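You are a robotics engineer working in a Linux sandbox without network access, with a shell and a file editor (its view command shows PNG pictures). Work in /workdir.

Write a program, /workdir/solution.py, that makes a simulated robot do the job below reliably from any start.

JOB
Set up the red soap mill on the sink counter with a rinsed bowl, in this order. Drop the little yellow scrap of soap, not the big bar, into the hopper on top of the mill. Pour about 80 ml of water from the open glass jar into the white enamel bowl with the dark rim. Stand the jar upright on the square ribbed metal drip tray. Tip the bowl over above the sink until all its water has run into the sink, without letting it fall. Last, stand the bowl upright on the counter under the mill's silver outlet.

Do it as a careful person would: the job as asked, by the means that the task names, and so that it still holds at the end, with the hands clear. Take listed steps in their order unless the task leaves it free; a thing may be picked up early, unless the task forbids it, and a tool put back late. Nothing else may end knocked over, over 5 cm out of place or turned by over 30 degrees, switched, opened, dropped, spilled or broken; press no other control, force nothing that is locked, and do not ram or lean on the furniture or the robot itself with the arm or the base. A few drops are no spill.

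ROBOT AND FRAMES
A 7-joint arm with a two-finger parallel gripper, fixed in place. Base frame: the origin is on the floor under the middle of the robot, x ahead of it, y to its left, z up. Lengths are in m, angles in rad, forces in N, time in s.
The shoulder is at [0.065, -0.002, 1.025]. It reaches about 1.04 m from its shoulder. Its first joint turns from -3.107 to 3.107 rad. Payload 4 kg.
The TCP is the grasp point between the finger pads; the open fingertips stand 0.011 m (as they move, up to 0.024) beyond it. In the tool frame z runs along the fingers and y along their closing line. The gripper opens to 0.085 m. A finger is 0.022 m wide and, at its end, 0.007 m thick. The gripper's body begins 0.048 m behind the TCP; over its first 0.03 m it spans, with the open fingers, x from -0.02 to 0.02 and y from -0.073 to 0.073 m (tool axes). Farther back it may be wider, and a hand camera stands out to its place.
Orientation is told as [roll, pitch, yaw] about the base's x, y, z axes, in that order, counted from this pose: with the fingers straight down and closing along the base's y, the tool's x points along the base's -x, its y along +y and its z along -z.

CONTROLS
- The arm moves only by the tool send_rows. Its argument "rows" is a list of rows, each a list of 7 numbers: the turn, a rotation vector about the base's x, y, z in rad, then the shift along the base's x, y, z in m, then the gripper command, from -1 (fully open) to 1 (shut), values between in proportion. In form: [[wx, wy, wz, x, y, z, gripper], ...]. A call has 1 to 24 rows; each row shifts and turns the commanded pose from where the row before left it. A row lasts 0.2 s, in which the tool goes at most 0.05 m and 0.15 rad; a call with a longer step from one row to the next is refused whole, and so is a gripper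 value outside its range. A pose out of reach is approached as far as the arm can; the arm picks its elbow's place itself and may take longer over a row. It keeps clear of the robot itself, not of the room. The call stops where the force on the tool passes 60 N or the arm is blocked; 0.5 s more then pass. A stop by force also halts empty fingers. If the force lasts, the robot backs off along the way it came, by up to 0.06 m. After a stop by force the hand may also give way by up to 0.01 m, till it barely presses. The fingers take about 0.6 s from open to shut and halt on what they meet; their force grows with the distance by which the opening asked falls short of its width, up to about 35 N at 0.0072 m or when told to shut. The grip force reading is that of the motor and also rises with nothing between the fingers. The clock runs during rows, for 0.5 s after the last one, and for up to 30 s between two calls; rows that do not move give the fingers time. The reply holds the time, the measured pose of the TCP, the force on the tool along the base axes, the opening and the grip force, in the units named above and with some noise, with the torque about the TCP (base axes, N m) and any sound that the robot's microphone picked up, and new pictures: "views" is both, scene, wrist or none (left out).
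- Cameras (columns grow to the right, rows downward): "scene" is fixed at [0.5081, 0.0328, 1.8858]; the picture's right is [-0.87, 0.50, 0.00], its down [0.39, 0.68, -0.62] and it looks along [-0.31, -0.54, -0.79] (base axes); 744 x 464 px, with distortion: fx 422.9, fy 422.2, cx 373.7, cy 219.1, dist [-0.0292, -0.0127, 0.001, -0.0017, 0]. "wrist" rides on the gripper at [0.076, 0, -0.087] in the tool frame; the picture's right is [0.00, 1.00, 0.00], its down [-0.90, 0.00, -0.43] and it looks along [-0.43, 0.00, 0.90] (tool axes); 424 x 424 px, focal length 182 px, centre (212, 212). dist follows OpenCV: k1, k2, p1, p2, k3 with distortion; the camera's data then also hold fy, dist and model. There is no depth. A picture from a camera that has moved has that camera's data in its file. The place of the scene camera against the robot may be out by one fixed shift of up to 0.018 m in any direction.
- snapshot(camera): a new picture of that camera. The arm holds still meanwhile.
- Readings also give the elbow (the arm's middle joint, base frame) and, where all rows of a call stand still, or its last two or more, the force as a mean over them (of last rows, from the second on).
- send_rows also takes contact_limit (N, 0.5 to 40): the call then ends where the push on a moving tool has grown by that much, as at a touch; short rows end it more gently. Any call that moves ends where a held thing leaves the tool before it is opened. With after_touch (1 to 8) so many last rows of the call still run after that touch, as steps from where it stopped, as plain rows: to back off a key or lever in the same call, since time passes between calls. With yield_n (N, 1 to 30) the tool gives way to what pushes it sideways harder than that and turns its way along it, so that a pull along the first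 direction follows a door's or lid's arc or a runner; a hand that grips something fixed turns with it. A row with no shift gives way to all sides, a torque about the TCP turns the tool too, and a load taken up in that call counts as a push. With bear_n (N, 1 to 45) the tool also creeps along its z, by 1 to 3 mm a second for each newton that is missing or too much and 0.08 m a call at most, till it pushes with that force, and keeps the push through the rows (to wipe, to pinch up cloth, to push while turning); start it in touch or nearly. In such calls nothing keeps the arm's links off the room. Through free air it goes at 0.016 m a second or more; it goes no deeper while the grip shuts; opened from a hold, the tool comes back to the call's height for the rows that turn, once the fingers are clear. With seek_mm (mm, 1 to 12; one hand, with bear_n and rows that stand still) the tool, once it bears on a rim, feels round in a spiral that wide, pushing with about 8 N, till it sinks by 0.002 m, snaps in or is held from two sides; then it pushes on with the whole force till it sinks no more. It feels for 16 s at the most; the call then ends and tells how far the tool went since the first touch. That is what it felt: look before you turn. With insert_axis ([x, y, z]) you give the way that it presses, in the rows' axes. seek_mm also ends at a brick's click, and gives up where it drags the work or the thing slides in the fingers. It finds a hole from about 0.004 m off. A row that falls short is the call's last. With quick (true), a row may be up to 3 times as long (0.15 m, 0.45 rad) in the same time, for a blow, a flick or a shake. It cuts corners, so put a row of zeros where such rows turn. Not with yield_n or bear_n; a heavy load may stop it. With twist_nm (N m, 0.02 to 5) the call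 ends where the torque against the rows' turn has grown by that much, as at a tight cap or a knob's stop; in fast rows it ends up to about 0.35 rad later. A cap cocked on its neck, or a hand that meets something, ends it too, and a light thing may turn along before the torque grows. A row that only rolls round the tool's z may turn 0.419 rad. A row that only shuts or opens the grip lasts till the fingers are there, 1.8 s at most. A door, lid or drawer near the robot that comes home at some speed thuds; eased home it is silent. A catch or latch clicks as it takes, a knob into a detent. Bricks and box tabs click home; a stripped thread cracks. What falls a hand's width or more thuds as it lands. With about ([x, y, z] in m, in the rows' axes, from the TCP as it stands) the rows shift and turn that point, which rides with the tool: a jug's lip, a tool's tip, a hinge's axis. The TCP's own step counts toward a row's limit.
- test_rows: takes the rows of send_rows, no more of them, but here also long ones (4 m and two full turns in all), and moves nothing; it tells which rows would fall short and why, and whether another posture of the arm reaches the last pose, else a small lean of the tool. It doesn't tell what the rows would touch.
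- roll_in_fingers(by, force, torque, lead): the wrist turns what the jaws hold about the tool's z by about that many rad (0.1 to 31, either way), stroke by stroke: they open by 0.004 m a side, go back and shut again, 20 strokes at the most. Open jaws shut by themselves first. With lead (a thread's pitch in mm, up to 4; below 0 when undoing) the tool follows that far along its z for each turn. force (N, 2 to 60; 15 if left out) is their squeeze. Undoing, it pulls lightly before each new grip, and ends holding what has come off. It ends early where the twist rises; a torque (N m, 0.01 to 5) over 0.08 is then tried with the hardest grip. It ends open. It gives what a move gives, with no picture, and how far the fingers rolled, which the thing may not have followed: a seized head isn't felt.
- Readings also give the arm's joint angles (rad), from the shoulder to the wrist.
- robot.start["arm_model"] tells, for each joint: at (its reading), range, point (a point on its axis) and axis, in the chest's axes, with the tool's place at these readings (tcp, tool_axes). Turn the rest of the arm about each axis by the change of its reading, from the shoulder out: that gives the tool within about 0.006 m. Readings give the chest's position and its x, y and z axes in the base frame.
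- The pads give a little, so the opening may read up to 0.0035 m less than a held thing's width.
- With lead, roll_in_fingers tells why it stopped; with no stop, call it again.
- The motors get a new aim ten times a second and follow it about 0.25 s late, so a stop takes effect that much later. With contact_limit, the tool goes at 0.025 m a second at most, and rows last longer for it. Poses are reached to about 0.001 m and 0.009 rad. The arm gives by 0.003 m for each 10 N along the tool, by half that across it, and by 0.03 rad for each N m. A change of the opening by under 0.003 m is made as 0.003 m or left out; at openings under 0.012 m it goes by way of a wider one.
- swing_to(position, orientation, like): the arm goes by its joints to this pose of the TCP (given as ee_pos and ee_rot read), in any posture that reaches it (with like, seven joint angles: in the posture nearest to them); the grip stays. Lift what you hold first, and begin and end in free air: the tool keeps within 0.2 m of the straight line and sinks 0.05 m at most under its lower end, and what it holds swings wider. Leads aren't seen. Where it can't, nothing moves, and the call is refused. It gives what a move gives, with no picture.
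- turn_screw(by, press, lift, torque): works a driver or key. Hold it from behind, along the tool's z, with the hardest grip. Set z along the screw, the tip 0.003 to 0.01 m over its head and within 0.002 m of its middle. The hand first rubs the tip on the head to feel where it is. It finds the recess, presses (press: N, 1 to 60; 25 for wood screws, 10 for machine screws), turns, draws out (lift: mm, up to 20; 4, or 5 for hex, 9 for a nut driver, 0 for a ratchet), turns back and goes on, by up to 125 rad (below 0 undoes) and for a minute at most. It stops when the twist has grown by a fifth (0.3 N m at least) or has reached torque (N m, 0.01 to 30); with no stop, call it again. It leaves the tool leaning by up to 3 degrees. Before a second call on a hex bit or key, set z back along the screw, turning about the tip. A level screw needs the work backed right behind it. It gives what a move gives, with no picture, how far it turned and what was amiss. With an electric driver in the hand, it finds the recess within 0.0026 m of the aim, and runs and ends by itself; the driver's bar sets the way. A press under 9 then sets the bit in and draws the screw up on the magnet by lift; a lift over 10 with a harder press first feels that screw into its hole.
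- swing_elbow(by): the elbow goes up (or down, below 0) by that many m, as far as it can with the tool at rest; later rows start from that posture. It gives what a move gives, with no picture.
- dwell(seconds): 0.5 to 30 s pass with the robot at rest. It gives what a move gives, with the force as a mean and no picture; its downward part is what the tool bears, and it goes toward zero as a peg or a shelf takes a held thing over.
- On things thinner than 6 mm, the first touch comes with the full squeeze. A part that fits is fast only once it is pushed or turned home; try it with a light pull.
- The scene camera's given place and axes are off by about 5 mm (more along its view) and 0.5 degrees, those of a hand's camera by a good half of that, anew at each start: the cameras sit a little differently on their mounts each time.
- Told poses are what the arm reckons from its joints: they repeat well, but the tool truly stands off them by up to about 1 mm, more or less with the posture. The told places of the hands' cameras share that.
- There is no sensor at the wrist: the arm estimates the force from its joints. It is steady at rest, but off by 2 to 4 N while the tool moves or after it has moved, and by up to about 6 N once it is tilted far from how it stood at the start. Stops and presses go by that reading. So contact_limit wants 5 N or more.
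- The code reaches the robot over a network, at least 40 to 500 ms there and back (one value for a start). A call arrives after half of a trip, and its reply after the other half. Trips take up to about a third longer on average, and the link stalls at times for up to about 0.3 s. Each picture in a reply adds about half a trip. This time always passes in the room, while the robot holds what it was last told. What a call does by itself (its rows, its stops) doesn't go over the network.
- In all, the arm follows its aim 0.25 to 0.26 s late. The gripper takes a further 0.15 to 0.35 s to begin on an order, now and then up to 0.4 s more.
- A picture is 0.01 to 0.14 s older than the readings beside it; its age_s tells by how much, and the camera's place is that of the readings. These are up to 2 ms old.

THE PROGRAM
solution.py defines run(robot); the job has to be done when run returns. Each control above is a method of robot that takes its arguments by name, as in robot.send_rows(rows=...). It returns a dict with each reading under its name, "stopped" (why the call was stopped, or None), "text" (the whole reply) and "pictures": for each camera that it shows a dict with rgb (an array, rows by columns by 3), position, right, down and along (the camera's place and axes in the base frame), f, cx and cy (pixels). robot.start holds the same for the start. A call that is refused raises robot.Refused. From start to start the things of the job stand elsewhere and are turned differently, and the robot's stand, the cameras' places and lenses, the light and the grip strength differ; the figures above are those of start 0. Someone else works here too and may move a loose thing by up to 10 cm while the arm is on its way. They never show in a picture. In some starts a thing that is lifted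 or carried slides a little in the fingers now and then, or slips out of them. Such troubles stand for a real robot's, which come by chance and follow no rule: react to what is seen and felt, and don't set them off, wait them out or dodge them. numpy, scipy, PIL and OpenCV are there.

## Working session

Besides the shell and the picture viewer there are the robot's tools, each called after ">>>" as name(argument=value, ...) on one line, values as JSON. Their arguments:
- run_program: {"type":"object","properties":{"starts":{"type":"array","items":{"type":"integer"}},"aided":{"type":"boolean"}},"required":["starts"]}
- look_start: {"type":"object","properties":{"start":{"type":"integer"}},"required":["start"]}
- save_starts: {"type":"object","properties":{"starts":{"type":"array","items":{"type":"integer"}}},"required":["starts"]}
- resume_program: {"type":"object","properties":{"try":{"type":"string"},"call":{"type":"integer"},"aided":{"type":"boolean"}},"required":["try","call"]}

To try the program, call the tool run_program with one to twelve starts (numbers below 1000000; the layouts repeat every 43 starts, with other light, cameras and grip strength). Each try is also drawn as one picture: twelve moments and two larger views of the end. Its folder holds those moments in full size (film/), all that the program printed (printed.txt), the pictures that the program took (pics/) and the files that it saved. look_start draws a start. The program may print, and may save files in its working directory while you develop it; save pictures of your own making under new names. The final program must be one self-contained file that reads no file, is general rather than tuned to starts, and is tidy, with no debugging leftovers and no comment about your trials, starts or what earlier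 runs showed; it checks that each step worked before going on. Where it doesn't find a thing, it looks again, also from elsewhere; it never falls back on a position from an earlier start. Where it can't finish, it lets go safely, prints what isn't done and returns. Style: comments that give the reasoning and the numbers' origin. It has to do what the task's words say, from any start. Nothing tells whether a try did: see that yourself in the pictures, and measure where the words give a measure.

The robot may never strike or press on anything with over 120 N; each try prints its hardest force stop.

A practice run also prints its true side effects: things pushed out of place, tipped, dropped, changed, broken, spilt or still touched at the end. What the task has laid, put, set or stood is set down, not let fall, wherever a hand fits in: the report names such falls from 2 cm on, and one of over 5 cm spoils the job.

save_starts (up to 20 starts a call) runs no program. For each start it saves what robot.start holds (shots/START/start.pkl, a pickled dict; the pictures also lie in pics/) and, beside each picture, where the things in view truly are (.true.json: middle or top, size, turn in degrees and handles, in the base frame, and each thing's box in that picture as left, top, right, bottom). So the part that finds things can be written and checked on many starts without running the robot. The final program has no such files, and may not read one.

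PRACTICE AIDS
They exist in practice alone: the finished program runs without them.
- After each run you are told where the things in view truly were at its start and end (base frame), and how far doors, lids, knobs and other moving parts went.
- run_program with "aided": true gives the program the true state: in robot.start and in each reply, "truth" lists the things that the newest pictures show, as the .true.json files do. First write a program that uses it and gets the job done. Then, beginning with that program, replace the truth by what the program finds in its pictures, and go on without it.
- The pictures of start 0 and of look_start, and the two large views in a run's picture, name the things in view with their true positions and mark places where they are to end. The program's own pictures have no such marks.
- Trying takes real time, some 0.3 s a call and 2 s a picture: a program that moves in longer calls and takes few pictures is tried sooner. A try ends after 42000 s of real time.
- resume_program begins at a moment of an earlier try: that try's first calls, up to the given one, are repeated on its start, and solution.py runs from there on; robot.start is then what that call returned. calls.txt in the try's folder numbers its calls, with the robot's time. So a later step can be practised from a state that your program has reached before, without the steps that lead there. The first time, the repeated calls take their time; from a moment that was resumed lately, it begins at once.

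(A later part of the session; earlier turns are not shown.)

```bash
cd /workdir && cat parts/g_eyes.py && sed -n 1,140p parts/h_job.py
```

```text
# ---------------------------------------------------------------------------------- the eyes

class Eyes:
    """Keeps places, where the things stand, up to date from the pictures."""

    def __init__(self, robot, motion):
        self.robot, self.motion = robot, motion
        self.places, self.errors, self.lies = {}, {}, {}
        self.mounts = {'wrist': np.zeros(6)}
        self.first_looks = []
        self.misses = []    # (name, place, camera's place) for each time that a thing wasn't seen

    def snapshot(self, camera):
        return self.robot.snapshot(camera=camera)['pictures'][camera]

    def view(self, camera, picture=None, load_balls=np.zeros((0, 4))):
        balls = np.vstack([self.motion.arm.balls(self.motion.q, self.motion.width), load_balls])
        return View(picture or self.snapshot(camera), balls, self.mounts.get(camera, np.zeros(6)))

    def find_room(self, pictures):
        """Look for the mill in the reddest places within the arm's reach. Tells whether it is there."""
        views = [self.view(camera, picture) for camera, picture in pictures.items()]
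        tiles = grid(np.arange(-1, 1.01, 0.03), np.arange(-1, 1.01, 0.03), [0])
        tiles = tiles[(norm(tiles) > 0.3) & (norm(tiles) < 1.05)]
        tiles[:, 2] = bearing(tiles)
        fits = []
        for view in views:
            red = np.nan_to_num(view.sample('red', 3, foot(tiles) + 0.18 * UP))
            # The robot stands before the counter, which rules out half of the turns.
            fits += [fit_room(views, lead, (12, 6, 3))
                     for lead in leads(view, 'mill', tiles[np.argsort(-red)[:25]], range(-150, 0, 20))]
        score, places = max(fits, key=lambda fit: fit[0], default=(0, None))
        if score > LOOKS['mill'][2]:
            self.places.update(places)
        return 'room' in self.places

    def calibrate_wrist(self, picture):
        """The open pads tell how the wrist camera sits; its pictures then give the room."""
        motion = self.motion
        self.first_looks.append((picture, motion.p, motion.R, motion.arm.balls(motion.q, motion.width)))
        self.mounts['wrist'] = mount = mount_from(
            [(View(picture, []), SHAPES['pads'], p, R) for picture, p, R, _ in self.first_looks],
            (0.0025, 0.003), (6, 3, 1.5))
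        if 'room' in self.places:
            views = [View(picture, balls, mount) for picture, _, _, balls in self.first_looks]
            self.places.update(fit_room(views, self.places['mill'], (8, 4, 2, 1.5))[1])

    def look(self, cameras, names, load_balls):
        pictures = {camera: self.snapshot(camera) for camera in cameras
                    if camera == 'wrist' or len(self.first_looks) >= 2}
        if len(self.first_looks) < 3:
            self.calibrate_wrist(pictures['wrist'])
        if 'scene' in pictures and 'scene' not in self.mounts:
            # The scene camera is set right by what the wrist camera has found.
            view = self.view('scene', pictures['scene'])
            self.mounts['scene'] = mount_from(
                [(view, SHAPES[name], foot(place), yawed(place[2])) for name, place in self.places.items()],
                (0.012, 0.008), (8, 4, 2, 1.5))
        views = [self.view(camera, picture, load_balls) for camera, picture in pictures.items()]
        for name in names:
            solids = [solid for solid in solids_at(self.places, [name])
                      if solid.name not in ('counter', 'drawers', 'tray')]
            if name not in self.places:
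                self.find(name, views, solids)
                continue
            view = self.check(name, views, solids)
            if view and not self.find(name, views, solids) and self.would_show(name, view):
                self.misses.append((name, self.places.pop(name), view.position))

    def would_show(self, name, view):
        """From afar the glass and the bowl's thin rim may be too faint to see. Nor is a view believed
        that has missed the thing before at this very place, where it has since been found again."""
        place = self.places[name]
        return view.pixel(foot(place)) < {'jar': 0.0018, 'bowl': 0.0022}.get(name, 1) and not any(
            missed == name and norm(at[:2] - place[:2]) < 0.01 and norm(eye - view.position) < 0.04
            for missed, at, eye in self.misses)

    def check(self, name, views, solids):
        """Check a thing in the sharpest view that should show it; return that view if it doesn't."""
        place = self.places[name]
        on_tray = (name != 'tray' and 'tray' in self.places
                   and norm(place[:2] - self.places['tray'][:2]) < TRAY_HALF)
        p, R = standing(np.r_[place, on_tray * TRAY_FLOOR])
        for view in sorted(views, key=lambda view: view.pixel(p)):
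            # Seen at less than 20 degrees, things hide each other and their distance is unsure.
            # Of the bowl's rim a short arc is enough, and from the pouring hand no more shows.
            if ((view.position - p)[2] > 0.34 * norm(view.position - p)
                    and Match(view, SHAPES[name], p, R, 2).shown(p, R, solids).mean()
                    > (0.28 if name == 'bowl' else 0.55)):
                seen = sight(view, name, place, solids, on_tray * TRAY_FLOOR)
                moved = norm(seen.place[:2] - place[:2]) > seen.error + self.errors[name] + 0.002
                if seen.score < seen.needed * (1 if moved else 0.55):
                    return view
                if moved or seen.error <= self.errors[name]:
                    self.note(name, seen.place, seen.error, seen.lie)
                break
        return None

    def find(self, name, views, solids):
        """Search the counter between the sink and its right end, short of the ledge with the big bar."""
        room, depth = self.places['room'], 0.5 if name == 'tray' else 0.4
        tiles = to_world(room, grid(np.arange(0.3, 1, 0.1), np.arange(0.05, depth, 0.1), [0])) + room[2] * UP
        turns = {'soap': range(0, 180, 45), 'pusher': range(0, 180, 45),
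                 'tray': range(0, 90, 15)}.get(name, [0])
        for view in views:
            sightings = [sight(view, name, lead, solids) for lead in leads(view, name, tiles, turns)]
            for seen in sorted(sightings, key=lambda seen: -seen.score):
                if (seen.score > seen.needed and seen.error < 0.009
                        and norm(tiles[:, :2] - seen.place[:2]).min() < 0.072):
                    self.note(name, seen.place, seen.error, seen.lie)
                    return True
        return False

    def note(self, name, place, error, lie=FLAT):
        self.places[name], self.errors[name], self.lies[name] = place, error, lie

    def in_hand(self, view, name, hold_p, hold_R):
        """How the load lies in the hand, or None if it isn't seen there. Between flat pads it can
        mostly slide along them and turn about their closing line."""
        p, R = self.motion.p, self.motion.R
        doubt = np.array([0.008, 0.002, 0.008, 0.05 if name == 'bowl' else 0.005, 0.15, 0.005])

        def holds(slips):
            spin = turn(slips[..., 3:])
            return slips[..., :3] + apply(spin, hold_p), spin @ hold_R

        def poses(slips):
            at, axes = holds(slips)
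            return p + at @ R.T, R @ axes

        def fitted(stages, free, sunk=0.0):
            slip = start = np.r_[-sunk * hold_R[:, 2], 0, 0, 0]
            for gap, share, count in stages:
                match = Match(view, SHAPES[name], *poses(slip), max(gap / pixel, 1.6))
                slip = climb(lambda slips: (match(*poses(slips))
                                            - 0.03 * np.log1p(norm(4 * (slips - start) / doubt) ** 2)),
                             slip, share * free * doubt, count)
            shown = match.shown(*poses(slip), [])
            return match.edges(*poses(slip[None]))[0, shown].sum() / max(shown.sum(), 0.4 * len(shown)), slip

        # Near where it was; then sunk through the fingers, and far and wide, which both have to fit
        # clearly better to be believed. The jar's ring tells its lean less well than the grip did,
        # so at first the jar may only shift.
        pixel, needed = view.pixel(p + R @ (hold_p + LOOKS[name][0] * hold_R[:, 2])), LOOKS[name][2]
        stages = [(0.004, 1, 1500), (0.002, 0.25, 300), (0.0008, 0.1, 300)]
        free = np.repeat([1, name != 'jar'], 3)
        best = fitted(stages[1:], free)
        sunk = [fitted(stages[1:], free, depth) for depth in np.arange(0.006, 0.04, 0.006) if name == 'jar']
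        for fits in (sunk, [fitted(stages, 1)]):
            best = max((fit for fit in fits if fit[0] > max(needed, best[0] + 0.13)),
                       key=lambda fit: fit[0], default=best)
        return holds(best[1]) if best[0] > 0.6 * needed else None

    def water_level(self, view, hold_p, hold_R, low, high):
        """The water's height in the held, upright jar if it shows between low and high, else None.
        Its surface is a disc that looks wettest at the meniscus. Going up the far wall, the level
        is where that falls off from high up, by 0.035 or more within 5 mm."""
        p, axis = self.motion.p + self.motion.R @ hold_p, self.motion.R @ hold_R[:, 2]
        levels = np.arange(low - 0.012, high + 0.006, 0.00025)
        arc = WATER_R * heading(bearing(p - view.position) + np.linspace(-0.7, 0.7, 29))
        wet = view.sample('wet', 0.5, p + levels[:, None, None] * axis + arc)
        wet = gaussian_filter1d(np.median(wet, 1), 2)
        fall = wet[:-20] - wet[20:]
        if fall.max() < 0.035:
            return None
        top = np.argmax(np.where(fall < 0.035, -np.inf, wet[:-20] + fall))
        level = levels[top + np.argmax(wet[top:] < wet[top] - 0.03)]
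        return level if low < level < high else None

    def flake_in_bowl(self, hold_p, hold_R):
        """Whether soap lies on the floor of the held bowl or low on its wall. A flake is about 0.45
        less blue than the enamel; shadows are up to 0.2."""
        spots = np.vstack([circle(r, 0.004 + 2 * max(r - 0.034, 0), 60) for r in np.arange(0, 0.045, 0.002)])
        points = self.motion.p + (hold_p + spots @ hold_R.T) @ self.motion.R.T
        blue = self.view('wrist').sample('blue', 1.5, points)
        return np.nanmedian(blue) - np.nanmin(blue) > 0.33

    def soap_in_hopper(self):
        """Yellow shows in the hopper's opening (the empty one is red and grey), and none on its rim."""
        view = self.view('wrist')
        flat = grid(np.linspace(-1.1, 1.1, 23), np.linspace(-1.1, 1.1, 23))
        points = to_world(self.places['mill'], vec(*(flat * HOPPER_HALF).T, HOPPER_Z))
        yellow = view.sample('yellow', 1, points) > np.median(view.colours['yellow']) + 0.07
        out = np.abs(flat).max(1)
        return yellow[out < 0.95].mean() > 0.03 and yellow[out > 1.05].mean() < 0.12


# ---------------------------------------------------------------------------------- the job

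THINGS = ('bowl', 'jar', 'tray', 'pusher', 'soap')
POUR_ML = 80
ML_PER_M = 2790     # of level: the jar is 59.6 mm wide inside
BRINK = POUR_TILTS[4]   # the water is still well short of the lip
MOVED = 0.005       # a thing found this far from where a plan had it calls for a new plan


def pouring_tilt(level):
    """The tilt at which the pour's 1.6 s pause leaves the water at this level, to about 1.5 mm.
    The jar lies nearly level then, so each degree counts for 4 mm."""
    return min(np.radians(88 + (0.041 - level) / 0.00395), POUR_TILTS[-1])


class Job:
    """The steps. Each can be begun again after a failure, whatever the hand then holds."""

    def __init__(self, robot):
        self.start, self.motion = robot.start, Motion(robot)
        self.arm = self.motion.arm
        self.eyes = Eyes(robot, self.motion)
        self.places = self.eyes.places
        self.wanted = list(THINGS)      # what stands on the counter and has to be kept track of
        self.held = self.hold_p = self.hold_R = None
        self.first_level = self.level = None    # of the water in the jar
        self.pours = 0

    # ------------------------------------------------------------------------------ looking

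    def look(self, cameras=('wrist', 'scene')):
        """Look from where the arm stands. Tells whether anything has moved or gone."""
        before, balls = dict(self.places), np.zeros((0, 4))
        if self.held:
            (p,), (R,) = self.here().load_pose()
            balls = np.c_[p + LOAD_BALLS[self.held][:, :3] @ R.T, LOAD_BALLS[self.held][:, 3]]
        self.eyes.look(cameras, [name for name in self.wanted if name != self.held], balls)
        return any(name not in self.places or name not in before
                   or norm(self.places[name][:2] - before[name][:2]) > MOVED
                   for name in {*before, *self.places})

    def missing(self):
        return [name for name in self.wanted if name not in self.places and name != self.held]

    def survey(self, least=0):
        """Look over the counter from one place after another till everything is found."""
        earlier = []
        for x, y in [(0.5, 0.2), (0.7, 0.2), (0.62, 0.1), (0.4, 0.25), (0.65, 0.3), (0.8, 0.12),
                     (0.55, 0.15), (0.45, 0.1)]:
            if len(earlier) >= least and not self.missing():
                return
            target = to_world(self.places['room'], [x, y, COUNTER_Z + 0.03])
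            earlier.append(self.look_down_at(target, earlier))
            self.look()
        if self.missing() == ['pusher']:    # only something to keep clear of
            self.wanted.remove('pusher')
        if self.missing():
            raise Failed("I can't find the " + ' or the '.join(self.missing()))

    def fingers_empty(self):
        """Round a load the opening reads up to 3.5 mm less than its width, as the pads give."""
        return self.motion.width < max(HELD_WIDTH[self.held] - 0.007, 0.0018)

    def check_hold(self):
        """See that the load is still in the fingers, and how it lies there now. Tells whether it
        has slid."""
        if self.fingers_empty():
            name, self.held = self.held, None
            raise Failed(f'the {name} is not in the fingers')
        hold = self.eyes.in_hand(self.eyes.view('wrist'), self.held, self.hold_p, self.hold_R)
        if hold is None:    # the opening tells that it is there, though the camera can't make it out
            return False
        seen_at = LOOKS[self.held][0]
        slid = (norm(hold[0] - self.hold_p + seen_at * (hold[1] - self.hold_R)[:, 2]) > 0.004
                or norm(turn_between(self.hold_R, hold[1])) > 0.07)
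        self.hold_p, self.hold_R = hold
        return slid

    def look_down_at(self, target, earlier):
        """Take the wrist camera to where it sees target, and return that place."""
        places = dict(self.places)
        if 'jar' in self.missing():
            places['unseen'] = places['room']
        ways = lookouts(self.arm, places, target, earlier)
        return self.swing(ways, Space(self.arm, places, self.motion.width), 0.25).camera[0]

    def shift_view(self, height, angle=0.0):
        """Up, and round about the vertical, for another view. The hand stays if that isn't clear."""
        motion = self.motion
        space = Space(self.arm, self.places, motion.width, load=self.held)
        try:
            way = self.here().straight(space, motion.p[None] + height * UP, yawed([angle]) @ motion.R)
        except Blocked:
            return
        motion.follow(way.p, way.R)

    # ------------------------------------------------------------------------------ handling

    def here(self):
        """The present state as a way to plan on from."""
        return Ways.one(q=self.motion.q, p=self.motion.p, R=self.motion.R, hold_p=self.hold_p,
                        hold_R=self.hold_R).begin_route()

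    def swing(self, ways, space, haste=0.1):
        """Go to the start of the best of these ways that can be got to, and return that way.
        haste: the cost of swinging a joint by one radian."""
        ways.cost = ways.cost + haste * np.abs(ways.first_q - self.motion.q).max(1)
        ways = ways.best(5, each=np.round(ways.first_q / 0.3))
        for i in range(len(ways)):
            if self.motion.swing(space, ways.first_q[i], (self.hold_p, self.hold_R)):
                return ways[[i]]
        raise Blocked('there is no clear way for the arm')

    def squeezed(self, action):
        """Do this; where it is blocked, begin it again with the next smaller margins."""
        for margins in MARGINS:
            self.arm.margins = margins
            try:
                return action()
            except Blocked:
                if margins == MARGINS[-1]:
                    raise

    def with_room(self, plan):
        """Plan's ways; if it finds none, the jar or the bowl is first moved aside."""
        self.survey()
        try:
            return plan(self.arm, self.places)
        except Blocked:
            other, spot, moving = clearing(self.arm, self.places, plan,
                                           [n for n in ('jar', 'bowl') if n in self.places])
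        self.take(other, moving)
        self.set_down(lambda here: spot_stands(here, self.arm, self.places, other, spot))
        return plan(self.arm, self.places)

    def approach(self, p, R):
        """In to a grip by short steps, with a look after each. Tells whether the fingers got there
        with all things still in place; if not, they have been drawn back."""
        start = self.motion.p
        for goal in np.linspace(start, p, int(norm(p - start) / 0.03) + 2)[1:]:
```

```bash
cd /workdir && cat parts/e_see.py
```

```text
# ---------------------------------------------------------------------------------- pictures

class View:
    """A picture with its camera. Colours are taken as differences of logarithms and only ever
    compared across an edge, so exposure and colour cast drop out."""

    def __init__(self, picture, robot_balls, mount=np.zeros(6)):
        """mount: the camera's shift and turn from its given place, in its own axes."""
        axes = np.array([picture[key] for key in ('right', 'down', 'along')]).T
        self.position, self.axes = picture['position'] + axes @ mount[:3], axes @ turn(mount[3:])
        self.f = np.float32([picture['f'], picture.get('fy', picture['f'])])
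        self.centre = np.float32([picture['cx'], picture['cy']]) - 0.5
        rgb = np.float32(picture['rgb'])
        if 'dist' in picture:
            K = np.array([[self.f[0], 0, self.centre[0]], [0, self.f[1], self.centre[1]], [0, 0, 1]])
            maps = cv2.initUndistortRectifyMap(K, np.array(picture['dist']), None, K, rgb.shape[1::-1],
                                               cv2.CV_32FC1)
            rgb = cv2.remap(rgb, *maps, cv2.INTER_CUBIC, borderMode=cv2.BORDER_REPLICATE).clip(0)
        r, g, b = np.log(rgb + 15).transpose(2, 0, 1)   # the 15 quiets the grain in dark parts
        self.colours = {'red': r - g, 'blue': b - r, 'yellow': g - b - np.abs(r - g),
                        'green': g - (r + b) / 2, 'dark': -(r + g + b) / 3}
        # Dark, with thin glints filled in: the tray's rim and ribs shine.
        self.colours['matt'] = cv2.morphologyEx(self.colours['dark'], cv2.MORPH_CLOSE,
                                                cv2.getStructuringElement(cv2.MORPH_ELLIPSE, (9, 9)))
        # Water is blue-green and darker than the white counter. In this mix, fitted to pictures of
        # the jar, its edge shows before any background, and the label's edge hardly does.
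        self.colours['wet'] = self.colours['blue'] + 0.5 * self.colours['green'] + 0.15 * self.colours['dark']
        self.blurred = {}
        self.robot = np.zeros(r.shape, np.uint8)
        for *centre, radius in robot_balls:
            outline = self.project(centre + radius * BALL)
            if norm(centre - self.position) > radius + 0.01 and np.abs(outline).max() < 5000:
                cv2.fillConvexPoly(self.robot, cv2.convexHull(np.int32(outline)), 1)

    def pixel(self, point):
        """What a pixel spans at that distance."""
        return norm(point - self.position) / self.f[0]

    def project(self, points):
        """Pixels of points; those behind the camera come out far off the picture."""
        local = np.float32(points - self.position) @ np.float32(self.axes)
        return local[..., :2] / np.maximum(local[..., 2:], 1e-4) * self.f + self.centre

    def sample(self, colour, blur, points):
        """NaN off the picture, and for shades of grey on the robot, which is itself black and white."""
        if (colour, blur) not in self.blurred:
            image = cv2.GaussianBlur(self.colours[colour], (0, 0), blur)
            self.blurred[colour, blur] = np.where(self.robot * (colour in ('dark', 'matt')), np.nan, image)
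        pixels = self.project(points).reshape(len(points), -1, 2).clip(-9, 9999)
        return cv2.remap(self.blurred[colour, blur], pixels, None, cv2.INTER_LINEAR,
                         borderValue=np.nan).reshape(points.shape[:-1])

    def shows(self, points, solids):
        """Which points lie in the picture with neither the robot nor a solid before them."""
        free = np.isfinite(self.sample('dark', 1, points))
        line = points + np.linspace(0.02, 0.98, 50)[:, None, None] * (self.position - points)
        for solid in solids:
            free &= solid.distance(line).min(0) > 0
        return free


BALL = np.vstack([circle(np.sqrt(1 - z * z), z, 10) for z in (-0.92, -0.55, 0, 0.55, 0.92)])


def slab(x, y, z, chamfer=0.0):
    """Corners of a box with these half sizes in x and y, between the heights z."""
    return np.vstack([grid((-x, x), (chamfer - y, y - chamfer), z),
                      grid((chamfer - x, x - chamfer), (-y, y), z)])


def upright(x, radius, z):
    return np.vstack([circle(radius, height, 24) for height in z]) + [x, 0, 0]


def lying(x, radius, z):
    return upright(0, radius, x)[:, ::-1] + z * UP


class Hull:
    """A convex part, known by its corners, that has more of a colour than what lies round it.
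    step: the contrast that counts as a clear edge."""

    def __init__(self, colour, step, corners):
        self.colour, self.step, self.corners = colour, step, corners

    def sides(self, eye, centre):
        """The sides of the outline as seen from eye: their ends, and the outward normals of the
        planes through them and the eye."""
        rays = self.corners - eye
        sight = (centre - eye) / norm(centre - eye)
        across = np.linalg.svd([sight])[2][1:]
        flat = rays @ across.T / np.maximum(rays @ sight, 1e-3)[:, None]
        a = self.corners[cv2.convexHull(np.float32(1000 * flat), returnPoints=False).ravel()]
        b = np.roll(a, -1, 0)
        normals = np.cross(a - eye, b - eye)
        normals *= (np.sign(normals @ (eye - self.corners.mean(0))) / (norm(normals) + 1e-12))[:, None]
        return a, b, normals

    def probes(self, eye, angle, others, count):
        a, b, normals = self.sides(eye, self.corners.mean(0))
        ends = np.cumsum(norm(np.cross(a - eye, b - eye)) + 1e-12)
        at = (np.arange(count) + 0.5) / count * ends[-1]
        side = np.searchsorted(ends, at)
        share = (ends[side] - at) / np.diff(np.r_[0, ends])[side]
        points = b[side] + share[:, None] * (a - b)[side]
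        gap = angle * norm(points - eye)[:, None] * normals[side]
        free = np.ones(count, bool)
        for other in others:        # no edge shows where parts overlap
            free &= ((points + gap - eye) @ other.sides(eye, other.corners.mean(0))[2].T).max(1) > 0
        return np.array([[points - gap], [points + gap]])[:, :, free]


class Ring:
    """A level ring of round section. It has to stand out from both its sides; if it is shiny, it
    may do so either way."""

    def __init__(self, colour, step, radius, height, thickness, shiny=False):
        self.colour, self.step, self.shiny = colour, step, shiny
        self.radius, self.height, self.half = radius, height, thickness / 2

    def probes(self, eye, angle, others, count):
        points = circle(self.radius, self.height, count)
        across = np.cross(np.cross(UP, points), points - eye)
        across = np.array([across, -across]) / norm(across)[:, None]
        gap = angle * norm(points - eye)[:, None]
        return points + across * np.array([np.maximum(self.half - gap, 0), self.half + gap])[:, None]


class Lines:
    """Straight edges (from, to, toward the darker side), whatever the view."""

    def __init__(self, step, edges):
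        self.colour, self.step, self.edges = 'dark', step, np.array(edges, float)

    def probes(self, eye, angle, others, count):
        a, b, toward = self.edges.transpose(1, 0, 2)
        ends = np.cumsum(norm(b - a))
        at = (np.arange(count) + 0.5) / count * ends[-1]
        side = np.searchsorted(ends, at)
        points = b[side] + ((ends[side] - at) / norm(b - a)[side])[:, None] * (a - b)[side]
        across = np.cross((b - a)[side], points - eye)
        across *= (np.sign((across * toward[side]).sum(1)) / norm(across))[:, None]
        gap = angle * norm(points - eye)[:, None] * across
        return np.array([[points + gap], [points - gap]])


def level_edges(corners, closed, side):
    """Edges along corners in the counter's plane, darker on their left (side 1) or right (-1)."""
    a = np.c_[corners, np.zeros(len(corners))]
    return [(p, q, side * np.cross(UP, q - p)) for p, q in zip(a, np.roll(a, -1, 0) if closed else a[1:])]


# What the things look like, from their foot. The parts' sizes were fitted to close-up pictures.
SHAPES = {
    'soap': [Hull('yellow', 0.17, np.vstack([slab(0.0192, 0.0122, (0.0036, 0.0098), 0.0035),
                                             slab(0.0175, 0.0105, (0.001, 0.011), 0.003)]))],
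    'jar': [Ring('yellow', 0.08, JAR_RING_R, JAR_RING_H, 0.0033),
            Ring('dark', 0.2, JAR_RING_R, JAR_RING_H, 0.0033, shiny=True),
            Hull('green', 0.025, upright(0, JAR_R, (0.002, 0.138)))],      # the glass tints a little
    'bowl': [Ring('dark', 0.3, BOWL_R, BOWL_H + 0.0004, 0.004),
             Ring('blue', 0.08, BOWL_R, BOWL_H + 0.0004, 0.004)],
    'tray': [Hull('matt', 0.3, slab(0.0835, 0.0835, (0, 0.0128), 0.0064))],
    'pusher': [Hull('dark', 0.8, slab(0.0252, 0.0181, (0, 0.0214))),
               Hull('red', 0.5, upright(0, 0.013, (0.0624, 0.079)))],
    'mill': [Hull('red', 0.5, slab(0.0311, 0.0242, (0.15, 0.2174))),       # hopper
             Hull('red', 0.5, lying((-0.043, 0.047), 0.0352, 0.145)),      # drum
             Hull('red', 0.5, upright(0.024, 0.019, (0.01, 0.12))),        # column
             Hull('red', 0.5, upright(0.0305, 0.0488, (0, 0.0117))),       # foot
             Hull(None, 0, lying((-0.082, -0.043), 0.037, 0.145))],        # outlet
    'room': [Lines(0.25, level_edges([(-0.6, 0), (1.047, 0), (1.047, 0.5)], False, -1)
                   + level_edges([(-SINK_HALF, 0.091), (SINK_HALF, 0.091), (SINK_HALF, 0.5995),
                                  (-SINK_HALF, 0.5995)], True, 1))],
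    # The tips and the far edges of the open pads, in the tool frame.
    'pads': [Lines(0.5, [np.array(edge) * [1, side, 1] for side in (1, -1) for edge in (
        [(0.006, 0.0426, 0.0108), (-0.006, 0.0426, 0.0108), (0, 0, -1)],
        [(-0.011, 0.0426, 0.005), (-0.011, 0.0426, -0.023), (1, 0, 0)])])],
}


class Match:
    """Tells how well a shape fits a view, for poses near a given one: by the contrast between
    points gap pixels inside and outside its outline, from 0 (no edge) to nearly 1."""

    def __init__(self, view, shape, p, R, gap, count=48):
        self.view, self.blur, self.parts = view, round(0.5 * gap + 0.1, 1), []
        eye = (view.position - p) @ R
        for part in shape:
            if part.colour:
                others = [other for other in shape if isinstance(other, Hull) and other is not part
                          and other.colour in (part.colour, None)]
                probes = part.probes(eye, gap / view.f[0], others, count)
                if probes.size:
                    self.parts.append((part, np.float32(probes)))

    def edges(self, p, R):
        """For poses p, R: each probe's share."""
        found = []
        for part, probes in self.parts:
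            points = np.float32(p)[:, None] + probes.reshape(-1, 3) @ np.float32(inverse(R))
            values = self.view.sample(part.colour, self.blur, points).reshape(len(p), *probes.shape[:-1])
            contrast = (values[:, 0] - values[:, 1]) / part.step
            if isinstance(part, Ring) and part.shiny:
                contrast *= np.sign(contrast[:, :1])
            contrast = contrast.min(1)
            found.append(np.tanh(np.nan_to_num(contrast).clip(-0.1)))
        return np.hstack(found) if found else np.zeros((len(p), 1))

    def __call__(self, p, R):
        return self.edges(p, R).mean(1)

    def shown(self, p, R, solids):
        """Which probes should show at this pose."""
        if not self.parts:
            return np.zeros(1, bool)
        return self.view.shows(p + np.vstack([probes[0, 0] for _, probes in self.parts]) @ R.T, solids)


def climb(score, mean, spread, count=160, rounds=5):
    """The cross-entropy method: try values at random, narrow down on the best eighth, repeat."""
    rng, root = np.random.default_rng(0), np.diag(spread)
    for _ in range(rounds):
        tries = np.vstack([mean, mean + rng.standard_normal((count, len(mean))) @ root.T])
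        best = tries[np.argsort(-score(tries), kind='stable')[:20]]
        weights = np.log(20.5 / np.arange(1, 21))
        mean = np.average(best, 0, weights)
        root = 1.3 * np.linalg.cholesky(np.cov(best.T, aweights=weights) + np.diag(spread * 0.01 + 1e-9) ** 2)
    return mean


def standing(places):
    """The feet and axes of things at these places (x, y, yaw, height over the counter)."""
    return vec(places[..., 0], places[..., 1], COUNTER_Z + places[..., 3]), yawed(places[..., 2])


# For each thing: the height at which it shows most, its radius if its turn matters, and the score
# needed to find it anew. What is expected at a place is confirmed by half that score.
LOOKS = {'mill': (0.13, 0.05, 0.7), 'tray': (0.006, 0.1, 0.62), 'bowl': (BOWL_H, np.inf, 0.35),
         'jar': (JAR_RING_H, np.inf, 0.33), 'soap': (0.006, 0.015, 0.6), 'pusher': (0.03, 0.02, 0.55)}


class Sighting:
    """The best fit of a standing thing near a rough place: place, score (over the part of its
    outline that should show) and error (how far off it could be and fit nearly as well)."""

    def __init__(self, view, name, place, solids, base, lie):
        def posed(fits):
            return lain(*standing(fits), lie)

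        height, radius, self.needed = LOOKS[name]
        pixel = view.pixel(foot(place) + height * UP)
        fit = np.r_[place, base]
        # The cameras' errors are taken up by letting the thing float by a millimetre or two.
        for gap in (max(3, 0.004 / pixel), max(1.6, 0.0012 / pixel)):
            match = Match(view, SHAPES[name], *posed(fit), gap)
            fit = climb(lambda fits: match(*posed(fits)) - ((fits[:, 3] - base) / 0.02) ** 2,
                        fit, gap * pixel * np.array([1, 1, 1 / radius, 0.3]))
        shown = match.shown(*posed(fit), solids)
        self.place, self.lie = fit[:3], lie
        self.score = match.edges(*posed(fit[None]))[0, shown].sum() / max(shown.sum(), 0.6 * len(shown))
        far, angle, z = grid(0.0007 * 1.35 ** np.arange(13), EVERY_20, [-0.0015, 0, 0.0015]).T
        scores = match.edges(*posed(fit + np.c_[far[:, None] * heading(angle), z]))[:, shown].sum(1)
        slack = 0.1 if name == 'tray' else 0.2      # the tray's long plain edges score more evenly
        self.error = far[scores >= scores.max() - slack * abs(scores.max())].max()


def sight(view, name, place, solids, base=0.0):
    """The scrap is taken to lie flat unless it fits clearly better on its edge."""
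    seen = Sighting(view, name, place, solids, base, FLAT)
    if name == 'soap':
        on_edge = Sighting(view, name, place, solids, base, ON_EDGE)
        if on_edge.score > seen.score + 0.1:
            return on_edge
    return seen


def leads(view, name, tiles, turns):
    """Rough places where a thing may stand on these 10 cm tiles, turned by one of turns against
    its tile: the six likeliest."""
    found = []
    for tile in tiles:
        middle = foot(tile) + LOOKS[name][0] * UP
        if not view.shows(middle + circle(0.05, 0, 8), []).any():
            continue
        spacing = max(2 * view.pixel(middle), 0.003)
        steps = np.arange(spacing / 2 - 0.05, 0.05, spacing)
        feet = to_world(tile, grid(steps, steps, [COUNTER_Z]))
        for yaw in tile[2] + np.radians(turns):
            match = Match(view, SHAPES[name], foot(tile), yawed(yaw), spacing / view.pixel(middle), 20)
            scores = match(feet, yawed([yaw]))
            found.append((-scores.max(), *feet[np.argmax(scores), :2], yaw))
    return [np.array(lead[1:]) for lead in sorted(found)[:6]]


def fit_room(views, mill, gaps):
    """The mill is screwed to the counter, so it is fitted together with the counter's edges, which
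    give its turn far better than it does alone. Returns the score and both places."""
    def places(mills):
        return {'mill': mills, 'room': mills - apply(yawed(mills[..., 2]), MILL_AT)}

    def score(mills):
        at = places(mills)
        return sum(match(foot(at[name]), yawed(mills[:, 2])) for name, match in matches)

    for gap in gaps:
        matches = [(name, Match(view, SHAPES[name], foot(place), yawed(place[2]), gap, count))
                   for (name, place), count in zip(places(mill).items(), (24, 150)) for view in views]
        mill = climb(score, mill, gap * np.array([0.002, 0.002, 0.01]), count=250)
    return score(mill[None])[0], places(mill)


def mount_from(sights, doubt, gaps):
    """How a camera sits on its mount, from (view, shape, p, R) of shapes whose poses are known.
    doubt: how far it may be off, in m and rad."""
    mount, doubt = np.zeros(6), np.repeat(doubt, 3)
    for gap in gaps:
        matches = [(view, Match(view, shape, p, R, gap), p, R) for view, shape, p, R in sights]

        def score(mounts):
            total = 0
            for view, match, p, R in matches:   # moving the camera is moving the shape the other way
                back = view.axes @ turn(-mounts[:, 3:]) @ view.axes.T
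                offset = p - view.position - mounts[:, :3] @ view.axes.T
                total += match(view.position + apply(back, offset), back @ R)
            return total / len(matches) - 0.005 * ((mounts / doubt) ** 2).sum(1)

        mount = climb(score, mount, doubt * gap / gaps[0], count=300, rounds=6)
    return mount
```

```bash
cd /workdir && sed -n 140,470p parts/h_job.py
```

```text
        for goal in np.linspace(start, p, int(norm(p - start) / 0.03) + 2)[1:]:
            stopped = self.motion.glide(goal, R, contact_limit=12)
            if self.look(['wrist']) or (stopped and norm(self.motion.p - p) > 0.004):
                self.motion.go(start, R, speed=0.08)
                self.look()
                return False
        return True

    def reach(self, name, plan):
        """Bring the fingers to a thing by the best of plan's ways. Returns that way, and the poses
        of its way out."""
        for _ in range(4):
            ways, planned = self.with_room(plan), self.places[name]
            self.motion.open_to(ways.opening[0])
            way = self.swing(ways, Space(self.arm, self.places, ways.opening[0]))
            if not self.look():
                # The close look is the better one: move the route along with the thing.
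                ps = to_world(self.places[name], to_local(planned, way.pick_p[0]))
                Rs = yawed(self.places[name][2] - planned[2]) @ way.pick_R[0]
                self.motion.follow(ps[:1], Rs[:1])
                if self.approach(ps[1], Rs[1]):
                    return way, ps[2:], Rs[2:]
        raise Failed(f"the fingers don't get to the {name}")

    def take(self, name, plan):
        """Have this thing in hand, by one of plan's grips."""
        if self.held == name:
            return
        self.put_aside()
        way, ps, Rs = self.reach(name, plan)
        self.motion.open_to(HELD_WIDTH[name] - 0.01)    # 7 mm short gives the full squeeze
        self.held = name
        self.hold_p, self.hold_R = lain(way.hold_p[0], way.hold_R[0], self.eyes.lies[name])
        del self.places[name]
        self.motion.follow(ps, Rs, speed=0.08)
        self.motion.trail = []      # a load is never taken back farther than to here
        self.check_hold()

    def drag_soap(self):
        """The rubber pads hold the scrap better than the counter does: a few newtons are enough."""
        _, ps, Rs = self.reach('soap', soap_drags)
        if self.motion.glide(ps[0] - 0.007 * UP, Rs[0], speed=0.008, contact_limit=6):
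            self.motion.go(vec(*ps[1, :2], self.motion.p[2] - 0.0015), Rs[1], speed=0.04)
            self.motion.follow(ps[2:], Rs[2:], speed=0.08)
        else:
            self.motion.go(stand_off(ps[0], Rs[0]), Rs[0], speed=0.08)
        del self.places['soap']
        self.look()

    def carry(self, plan):
        """Carry the load along the best of plan's ways, and again if things have moved meanwhile."""
        for _ in range(4):
            way, ps, Rs = plan(self.here())
            self.motion.follow(ps, Rs)
            slid = self.check_hold()
            if not self.look() and not slid:
                way.hold_p, way.hold_R = self.hold_p[None], self.hold_R[None]
                return way
            self.look_for_missing()
        raise Failed("things don't stay in place")

    def look_for_missing(self):
        """With a load in hand: from higher up, where the arm hides less."""
        for _ in range(2):
            if self.missing():
                self.shift_view(0.09)
                self.look()
        if self.missing():
            raise Failed('I have lost sight of the ' + self.missing()[0])

    def set_down(self, plan, early=0.008):
        """Stand the load where plan says, let go, draw back, and see that it stands there. A touch
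        that comes earlier than early (m) is taken for something in the way."""
        def to_above(here):
            way = plan(here).best(1)
            return way, way.route_p[0, :-2], way.route_R[0, :-2]

        way, name = self.carry(to_above), self.held
        (p,), (R,) = way.tool_for(way.spot, yawed(way.facing))
        if self.motion.glide(p + 0.006 * UP, R, speed=0.03, contact_limit=8) is None:
            self.motion.glide(p - 0.001 * UP, R, speed=0.008, contact_limit=6)
        if self.motion.p[2] > p[2] + early:
            self.motion.go(p + LIFT * UP, R)
            raise Failed(f'the {name} met something on the way down')
        self.motion.open_to(RELEASE_WIDTH[name])
        self.held = None
        self.eyes.note(name, vec(*way.spot[0, :2], way.facing[0] * (name == 'soap')), 0.005)
        self.motion.go(stand_off(self.motion.p, R), R, speed=0.08)
        self.look()
        self.survey()

    def put_aside(self):
        """Stand the load, if there is one, on a free spot or right where it is. If even the smallest
        margins allow neither, it is first taken back the way it came."""
        while self.held:
            name, (below,) = self.held, self.here().load_pose()[0]
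            spots = list(free_spots(self.places, name, below))
            x, y, _ = to_local(self.places['room'], below)
            if min(x - SINK_HALF, y) > LOAD_RADIUS[name]:
                spots.append(below * [1, 1, 0])
            for spot in spots:
                def plan(here):
                    return spot_stands(here, self.arm, self.places, name, spot)
                try:
                    plan(self.here())
                except Blocked:
                    continue
                # The counter is bare there, so an early touch means that the load has sunk in the fingers.
                return self.set_down(plan, early=0.04)
            if self.arm.margins != MARGINS[-1] or not self.motion.trail:
                raise Blocked(f'there is no free spot for the {name}')
            self.motion.retrace()

    def back_off(self):
        """Open, and draw back along the fingers if anything may be near them."""
        motion = self.motion
        shut = motion.width < OPEN - 0.005
        motion.open_to(OPEN if motion.width > 0.04 else 0.045)
        if shut and motion.p[2] < HOPPER_Z or Space(self.arm, self.places).judge(motion.q[None])[2] > 0.5:
            motion.glide(stand_off(motion.p, motion.R), motion.R, contact_limit=12)

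    def recover(self):
        """After a failure: put down what is held, get clear, and look again."""
        if 'room' not in self.places:
            return
        self.motion.wait(1)     # for what has slipped to come to rest, and the fingers to shut
        if self.held and self.fingers_empty():
            self.held = None
        if self.held:
            self.check_hold()
            self.put_aside()
        else:
            self.back_off()
            self.look()
            self.survey()

    def let_go(self):
        """On giving up: leave the load on a free spot, or else lower it till it rests. With nothing
        under it, it is safer in the hand."""
        try:
            self.squeezed(self.put_aside)
        except Failed:
            if self.held:
                self.motion.glide(vec(*self.motion.p[:2], COUNTER_Z), self.motion.R, contact_limit=6)
                # At rest its foot is at the counter's height, or reads higher if it has sunk in the fingers.
                if -0.005 < self.here().load_pose()[0][0, 2] - COUNTER_Z < 0.04:
                    self.held = None
                    self.back_off()
        if self.held:
            print(f'The {self.held} is still in the hand: there is no place to set it down.')

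    # ------------------------------------------------------------------------------ the steps

    def find_things(self):
        if not self.eyes.first_looks:
            self.eyes.calibrate_wrist(self.start['pictures']['wrist'])
            self.eyes.find_room(self.start['pictures'])
        # With nothing known of the room the hand only goes up a little and turns on the spot.
        for height, angle in ((0.05, 0), (0.1, 0), (0, 0.7), (0, -1.4), (0, -0.7)):
            if 'room' not in self.places:
                self.shift_view(height * (self.motion.p[2] < 1.25), angle)
                self.eyes.find_room({camera: self.eyes.snapshot(camera) for camera in ('wrist', 'scene')})
        if 'room' not in self.places:
            raise Failed("I can't find the mill")
        self.survey(least=2)

    def drop_soap(self):
        try:
            self.take('soap', soap_grips)
        except Cramped:
            self.drag_soap()
            self.take('soap', soap_grips)
        for _ in range(4):
            ways = soap_drops(self.here(), self.arm, self.places, self.motion.width)
            away = self.arm.apart(ways.first_q, self.motion.q)
            ways.cost = ways.cost + np.minimum(8 * away, 1)
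            if away[np.argmin(ways.cost)] < 0.04:
                break
            self.swing(ways, Space(self.arm, self.places, self.motion.width, load='soap'))
            self.check_hold()
            self.look()
        else:
            raise Failed("the scrap doesn't stay put in the fingers")
        way = ways.best(1)
        self.motion.follow(way.route_p[0], way.route_R[0], contact_limit=10)
        self.motion.open_to(self.motion.width + 0.02)
        self.held = None
        self.motion.go(way.route_p[0, 0], way.route_R[0, 0])
        if not self.eyes.soap_in_hopper():
            self.look_down_at(vec(*self.places['mill'][:2], HOPPER_Z), [])
            if not self.eyes.soap_in_hopper():
                raise Failed("the scrap isn't in the hopper")
        self.wanted.remove('soap')

    def pour(self):
        def to_bowl(here):
            ways = pours(here, self.arm, self.places, 72).best(10)
            ways.index = np.arange(len(ways))
            way = ways[tray_stands(ways, self.arm, self.places, 100).best(1).index]
            return way, way.route_p[0], way.route_R[0]

        way = None
        for _ in range(7):
            # A top-up adds 15 to 20 ml however it is aimed, and the levels tell the amount to 5 ml.
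            poured = (self.first_level - self.level) * ML_PER_M if self.pours else 0
            if poured > POUR_ML - 17:
                print(f'Poured about {poured:.0f} ml.')
                return
            if self.pours == 3:
                break
            self.take('jar', jar_ways)
            way = way or self.carry(to_bowl)
            if self.first_level is None:
                self.first_level = self.measure_level(0.045, 0.092)
                if self.first_level is None:
                    raise Failed("I can't see the water in the jar")
            if not self.pour_once(way):
                way = None
        raise Failed("the water doesn't run as it should")

    def measure_level(self, low, high):
        """The level between low and high, from the best pose near by, or else from another."""
        p, R, ways = self.motion.p, self.motion.R, level_views(self.here(), self.arm, self.places)
        for _ in range(2):
            way = ways.best(1)
            self.motion.follow(way.p, way.R)
            self.motion.wait(1)     # for the water to settle
            level = self.eyes.water_level(self.eyes.view('wrist'), self.hold_p, self.hold_R, low, high)
            self.motion.follow([p], [R])
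            if level:
                return level
            ways.cost = ways.cost + 10 * (norm(ways.p - way.p) < 0.025)
        return None

    def pour_once(self, way):
        """One brisk pour; a slow trickle would run down the outside of the glass. Tells whether
        the bowl and the jar were where they should be."""
        def poses(tilts):
            return map(np.concatenate, zip(*(pour_pose(way, self.places['bowl'], t) for t in tilts)))

        aim = self.first_level - POUR_ML / ML_PER_M - 0.001 * self.pours    # a top-up goes a bit farther
        ps, Rs = poses(POUR_TILTS[POUR_TILTS <= BRINK])
        self.motion.follow(ps[:1], Rs[:1])
        try:
            self.motion.go(ps, Rs)
            if self.check_hold() | self.look():     # a last look just before the water runs
                return False
            # Over, a pause, and back, all in one call, so that the network has no say in the amount.
            self.level, self.pours = aim, self.pours + 1
            stopped = self.motion.through(*poses(
                BRINK + (pouring_tilt(aim) - BRINK) * np.r_[eased(8), np.ones(8), 1 - eased(8)]))
        finally:
            self.motion.go(ps[::-1], Rs[::-1])
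        slid = self.check_hold()
        # The pads fix the jar's tilt, so after a whole pour an edge far above the aim isn't water.
        # A level that doesn't show at all has sunk behind the label's near side.
        highest = self.first_level + 0.003 if stopped else aim + 0.01
        self.level = self.measure_level(aim - 0.012, highest) or aim
        return not slid and not stopped

    def stand_jar(self):
        self.take('jar', lambda arm, places: tray_stands(
            varied(jar_grips(arm, places, MOVING_GRIPS), 30), arm, places, 200))
        self.set_down(lambda here: tray_stands(here, self.arm, self.places, 150))
        if np.abs(to_local(self.places['tray'], foot(self.places['jar']))[:2]).max() > 0.042:
            raise Failed("the jar isn't wholly on the tray")

    def rinse_bowl(self):
        self.take('bowl', bowl_ways)
        self.tip(TIP_TILTS)
        if self.eyes.flake_in_bowl(self.hold_p, self.hold_R):
            try:
                self.tip(FLAKE_TILTS)
            except Failed as why:       # the water is out, so the job can go on
                print(f'A flake of soap may be left in the bowl: {why}')

    def tip(self, tilts):
        def to_sink(here):
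            ways = tips(here, self.arm, self.places, 100, tilts).best(15)
            ways.index = np.arange(len(ways))
            way = ways[outlet_stands(ways, self.arm, self.places, 120).best(1).index]
            return way, way.route_p[0], way.route_R[0]

        way = self.carry(to_sink)
        ps, Rs = map(np.concatenate, zip(*(tip_pose(way, self.places['room'], t) for t in tilts)))
        self.motion.follow(ps[:1], Rs[:1])
        try:
            self.motion.go(ps, Rs, spin=0.4)
            self.motion.wait(3)
            # The wall lies level at a tilt of 73 degrees; well past that, no water stays.
            self.check_hold()
            if self.here().load_pose()[1][0, 2, 2] > np.cos(np.radians(100)):
                raise Failed("the bowl didn't tip over")
        finally:
            self.motion.go(ps[::-1], Rs[::-1])
        self.check_hold()

    def stand_bowl(self):
        self.take('bowl', lambda arm, places: outlet_stands(
            varied(bowl_grips(arm, places), 50), arm, places, 200))
        self.set_down(lambda here: outlet_stands(here, self.arm, self.places, 24))
        if norm(foot(self.places['bowl']) - outlet_spot(self.places)) > 0.015:
            raise Failed("the bowl isn't under the outlet")


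def run(robot):
    job = Job(robot)
    steps = [('finding the things', job.find_things),
             ('the soap scrap into the hopper', job.drop_soap),
             ('80 ml into the bowl', job.pour),
             ('the jar onto the tray', job.stand_jar),
             ('the bowl emptied over the sink', job.rinse_bowl),
             ('the bowl under the outlet', job.stand_bowl)]
    for number, (title, step) in enumerate(steps):
        for attempt in range(5):
            try:
                if attempt:
                    job.squeezed(job.recover)
                job.squeezed(step)
                break
            except Failed as why:
                print(f'{title}: {why}')
        else:
            job.let_go()
            print('Not done:', '; '.join(title for title, _ in steps[number:]))
            return
    print('All steps are done.')
```

```bash
cd /workdir; python3 - <<'E'
import glob,cv2,numpy as np
F=sorted(glob.glob('runs/035_start155/pics/*_wrist.png'))[:30]
L=[]
for f in F:
    im=cv2.resize(cv2.imread(f),(260,260)); cv2.putText(im,f.split('/')[-1][:3],(3,16),0,0.55,(0,255,0),2); L.append(im)
cv2.imwrite('v/b.png',np.vstack([np.hstack(L[i:i+6]) for i in range(0,30,6)]))
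E
```

```text
(no output)
```

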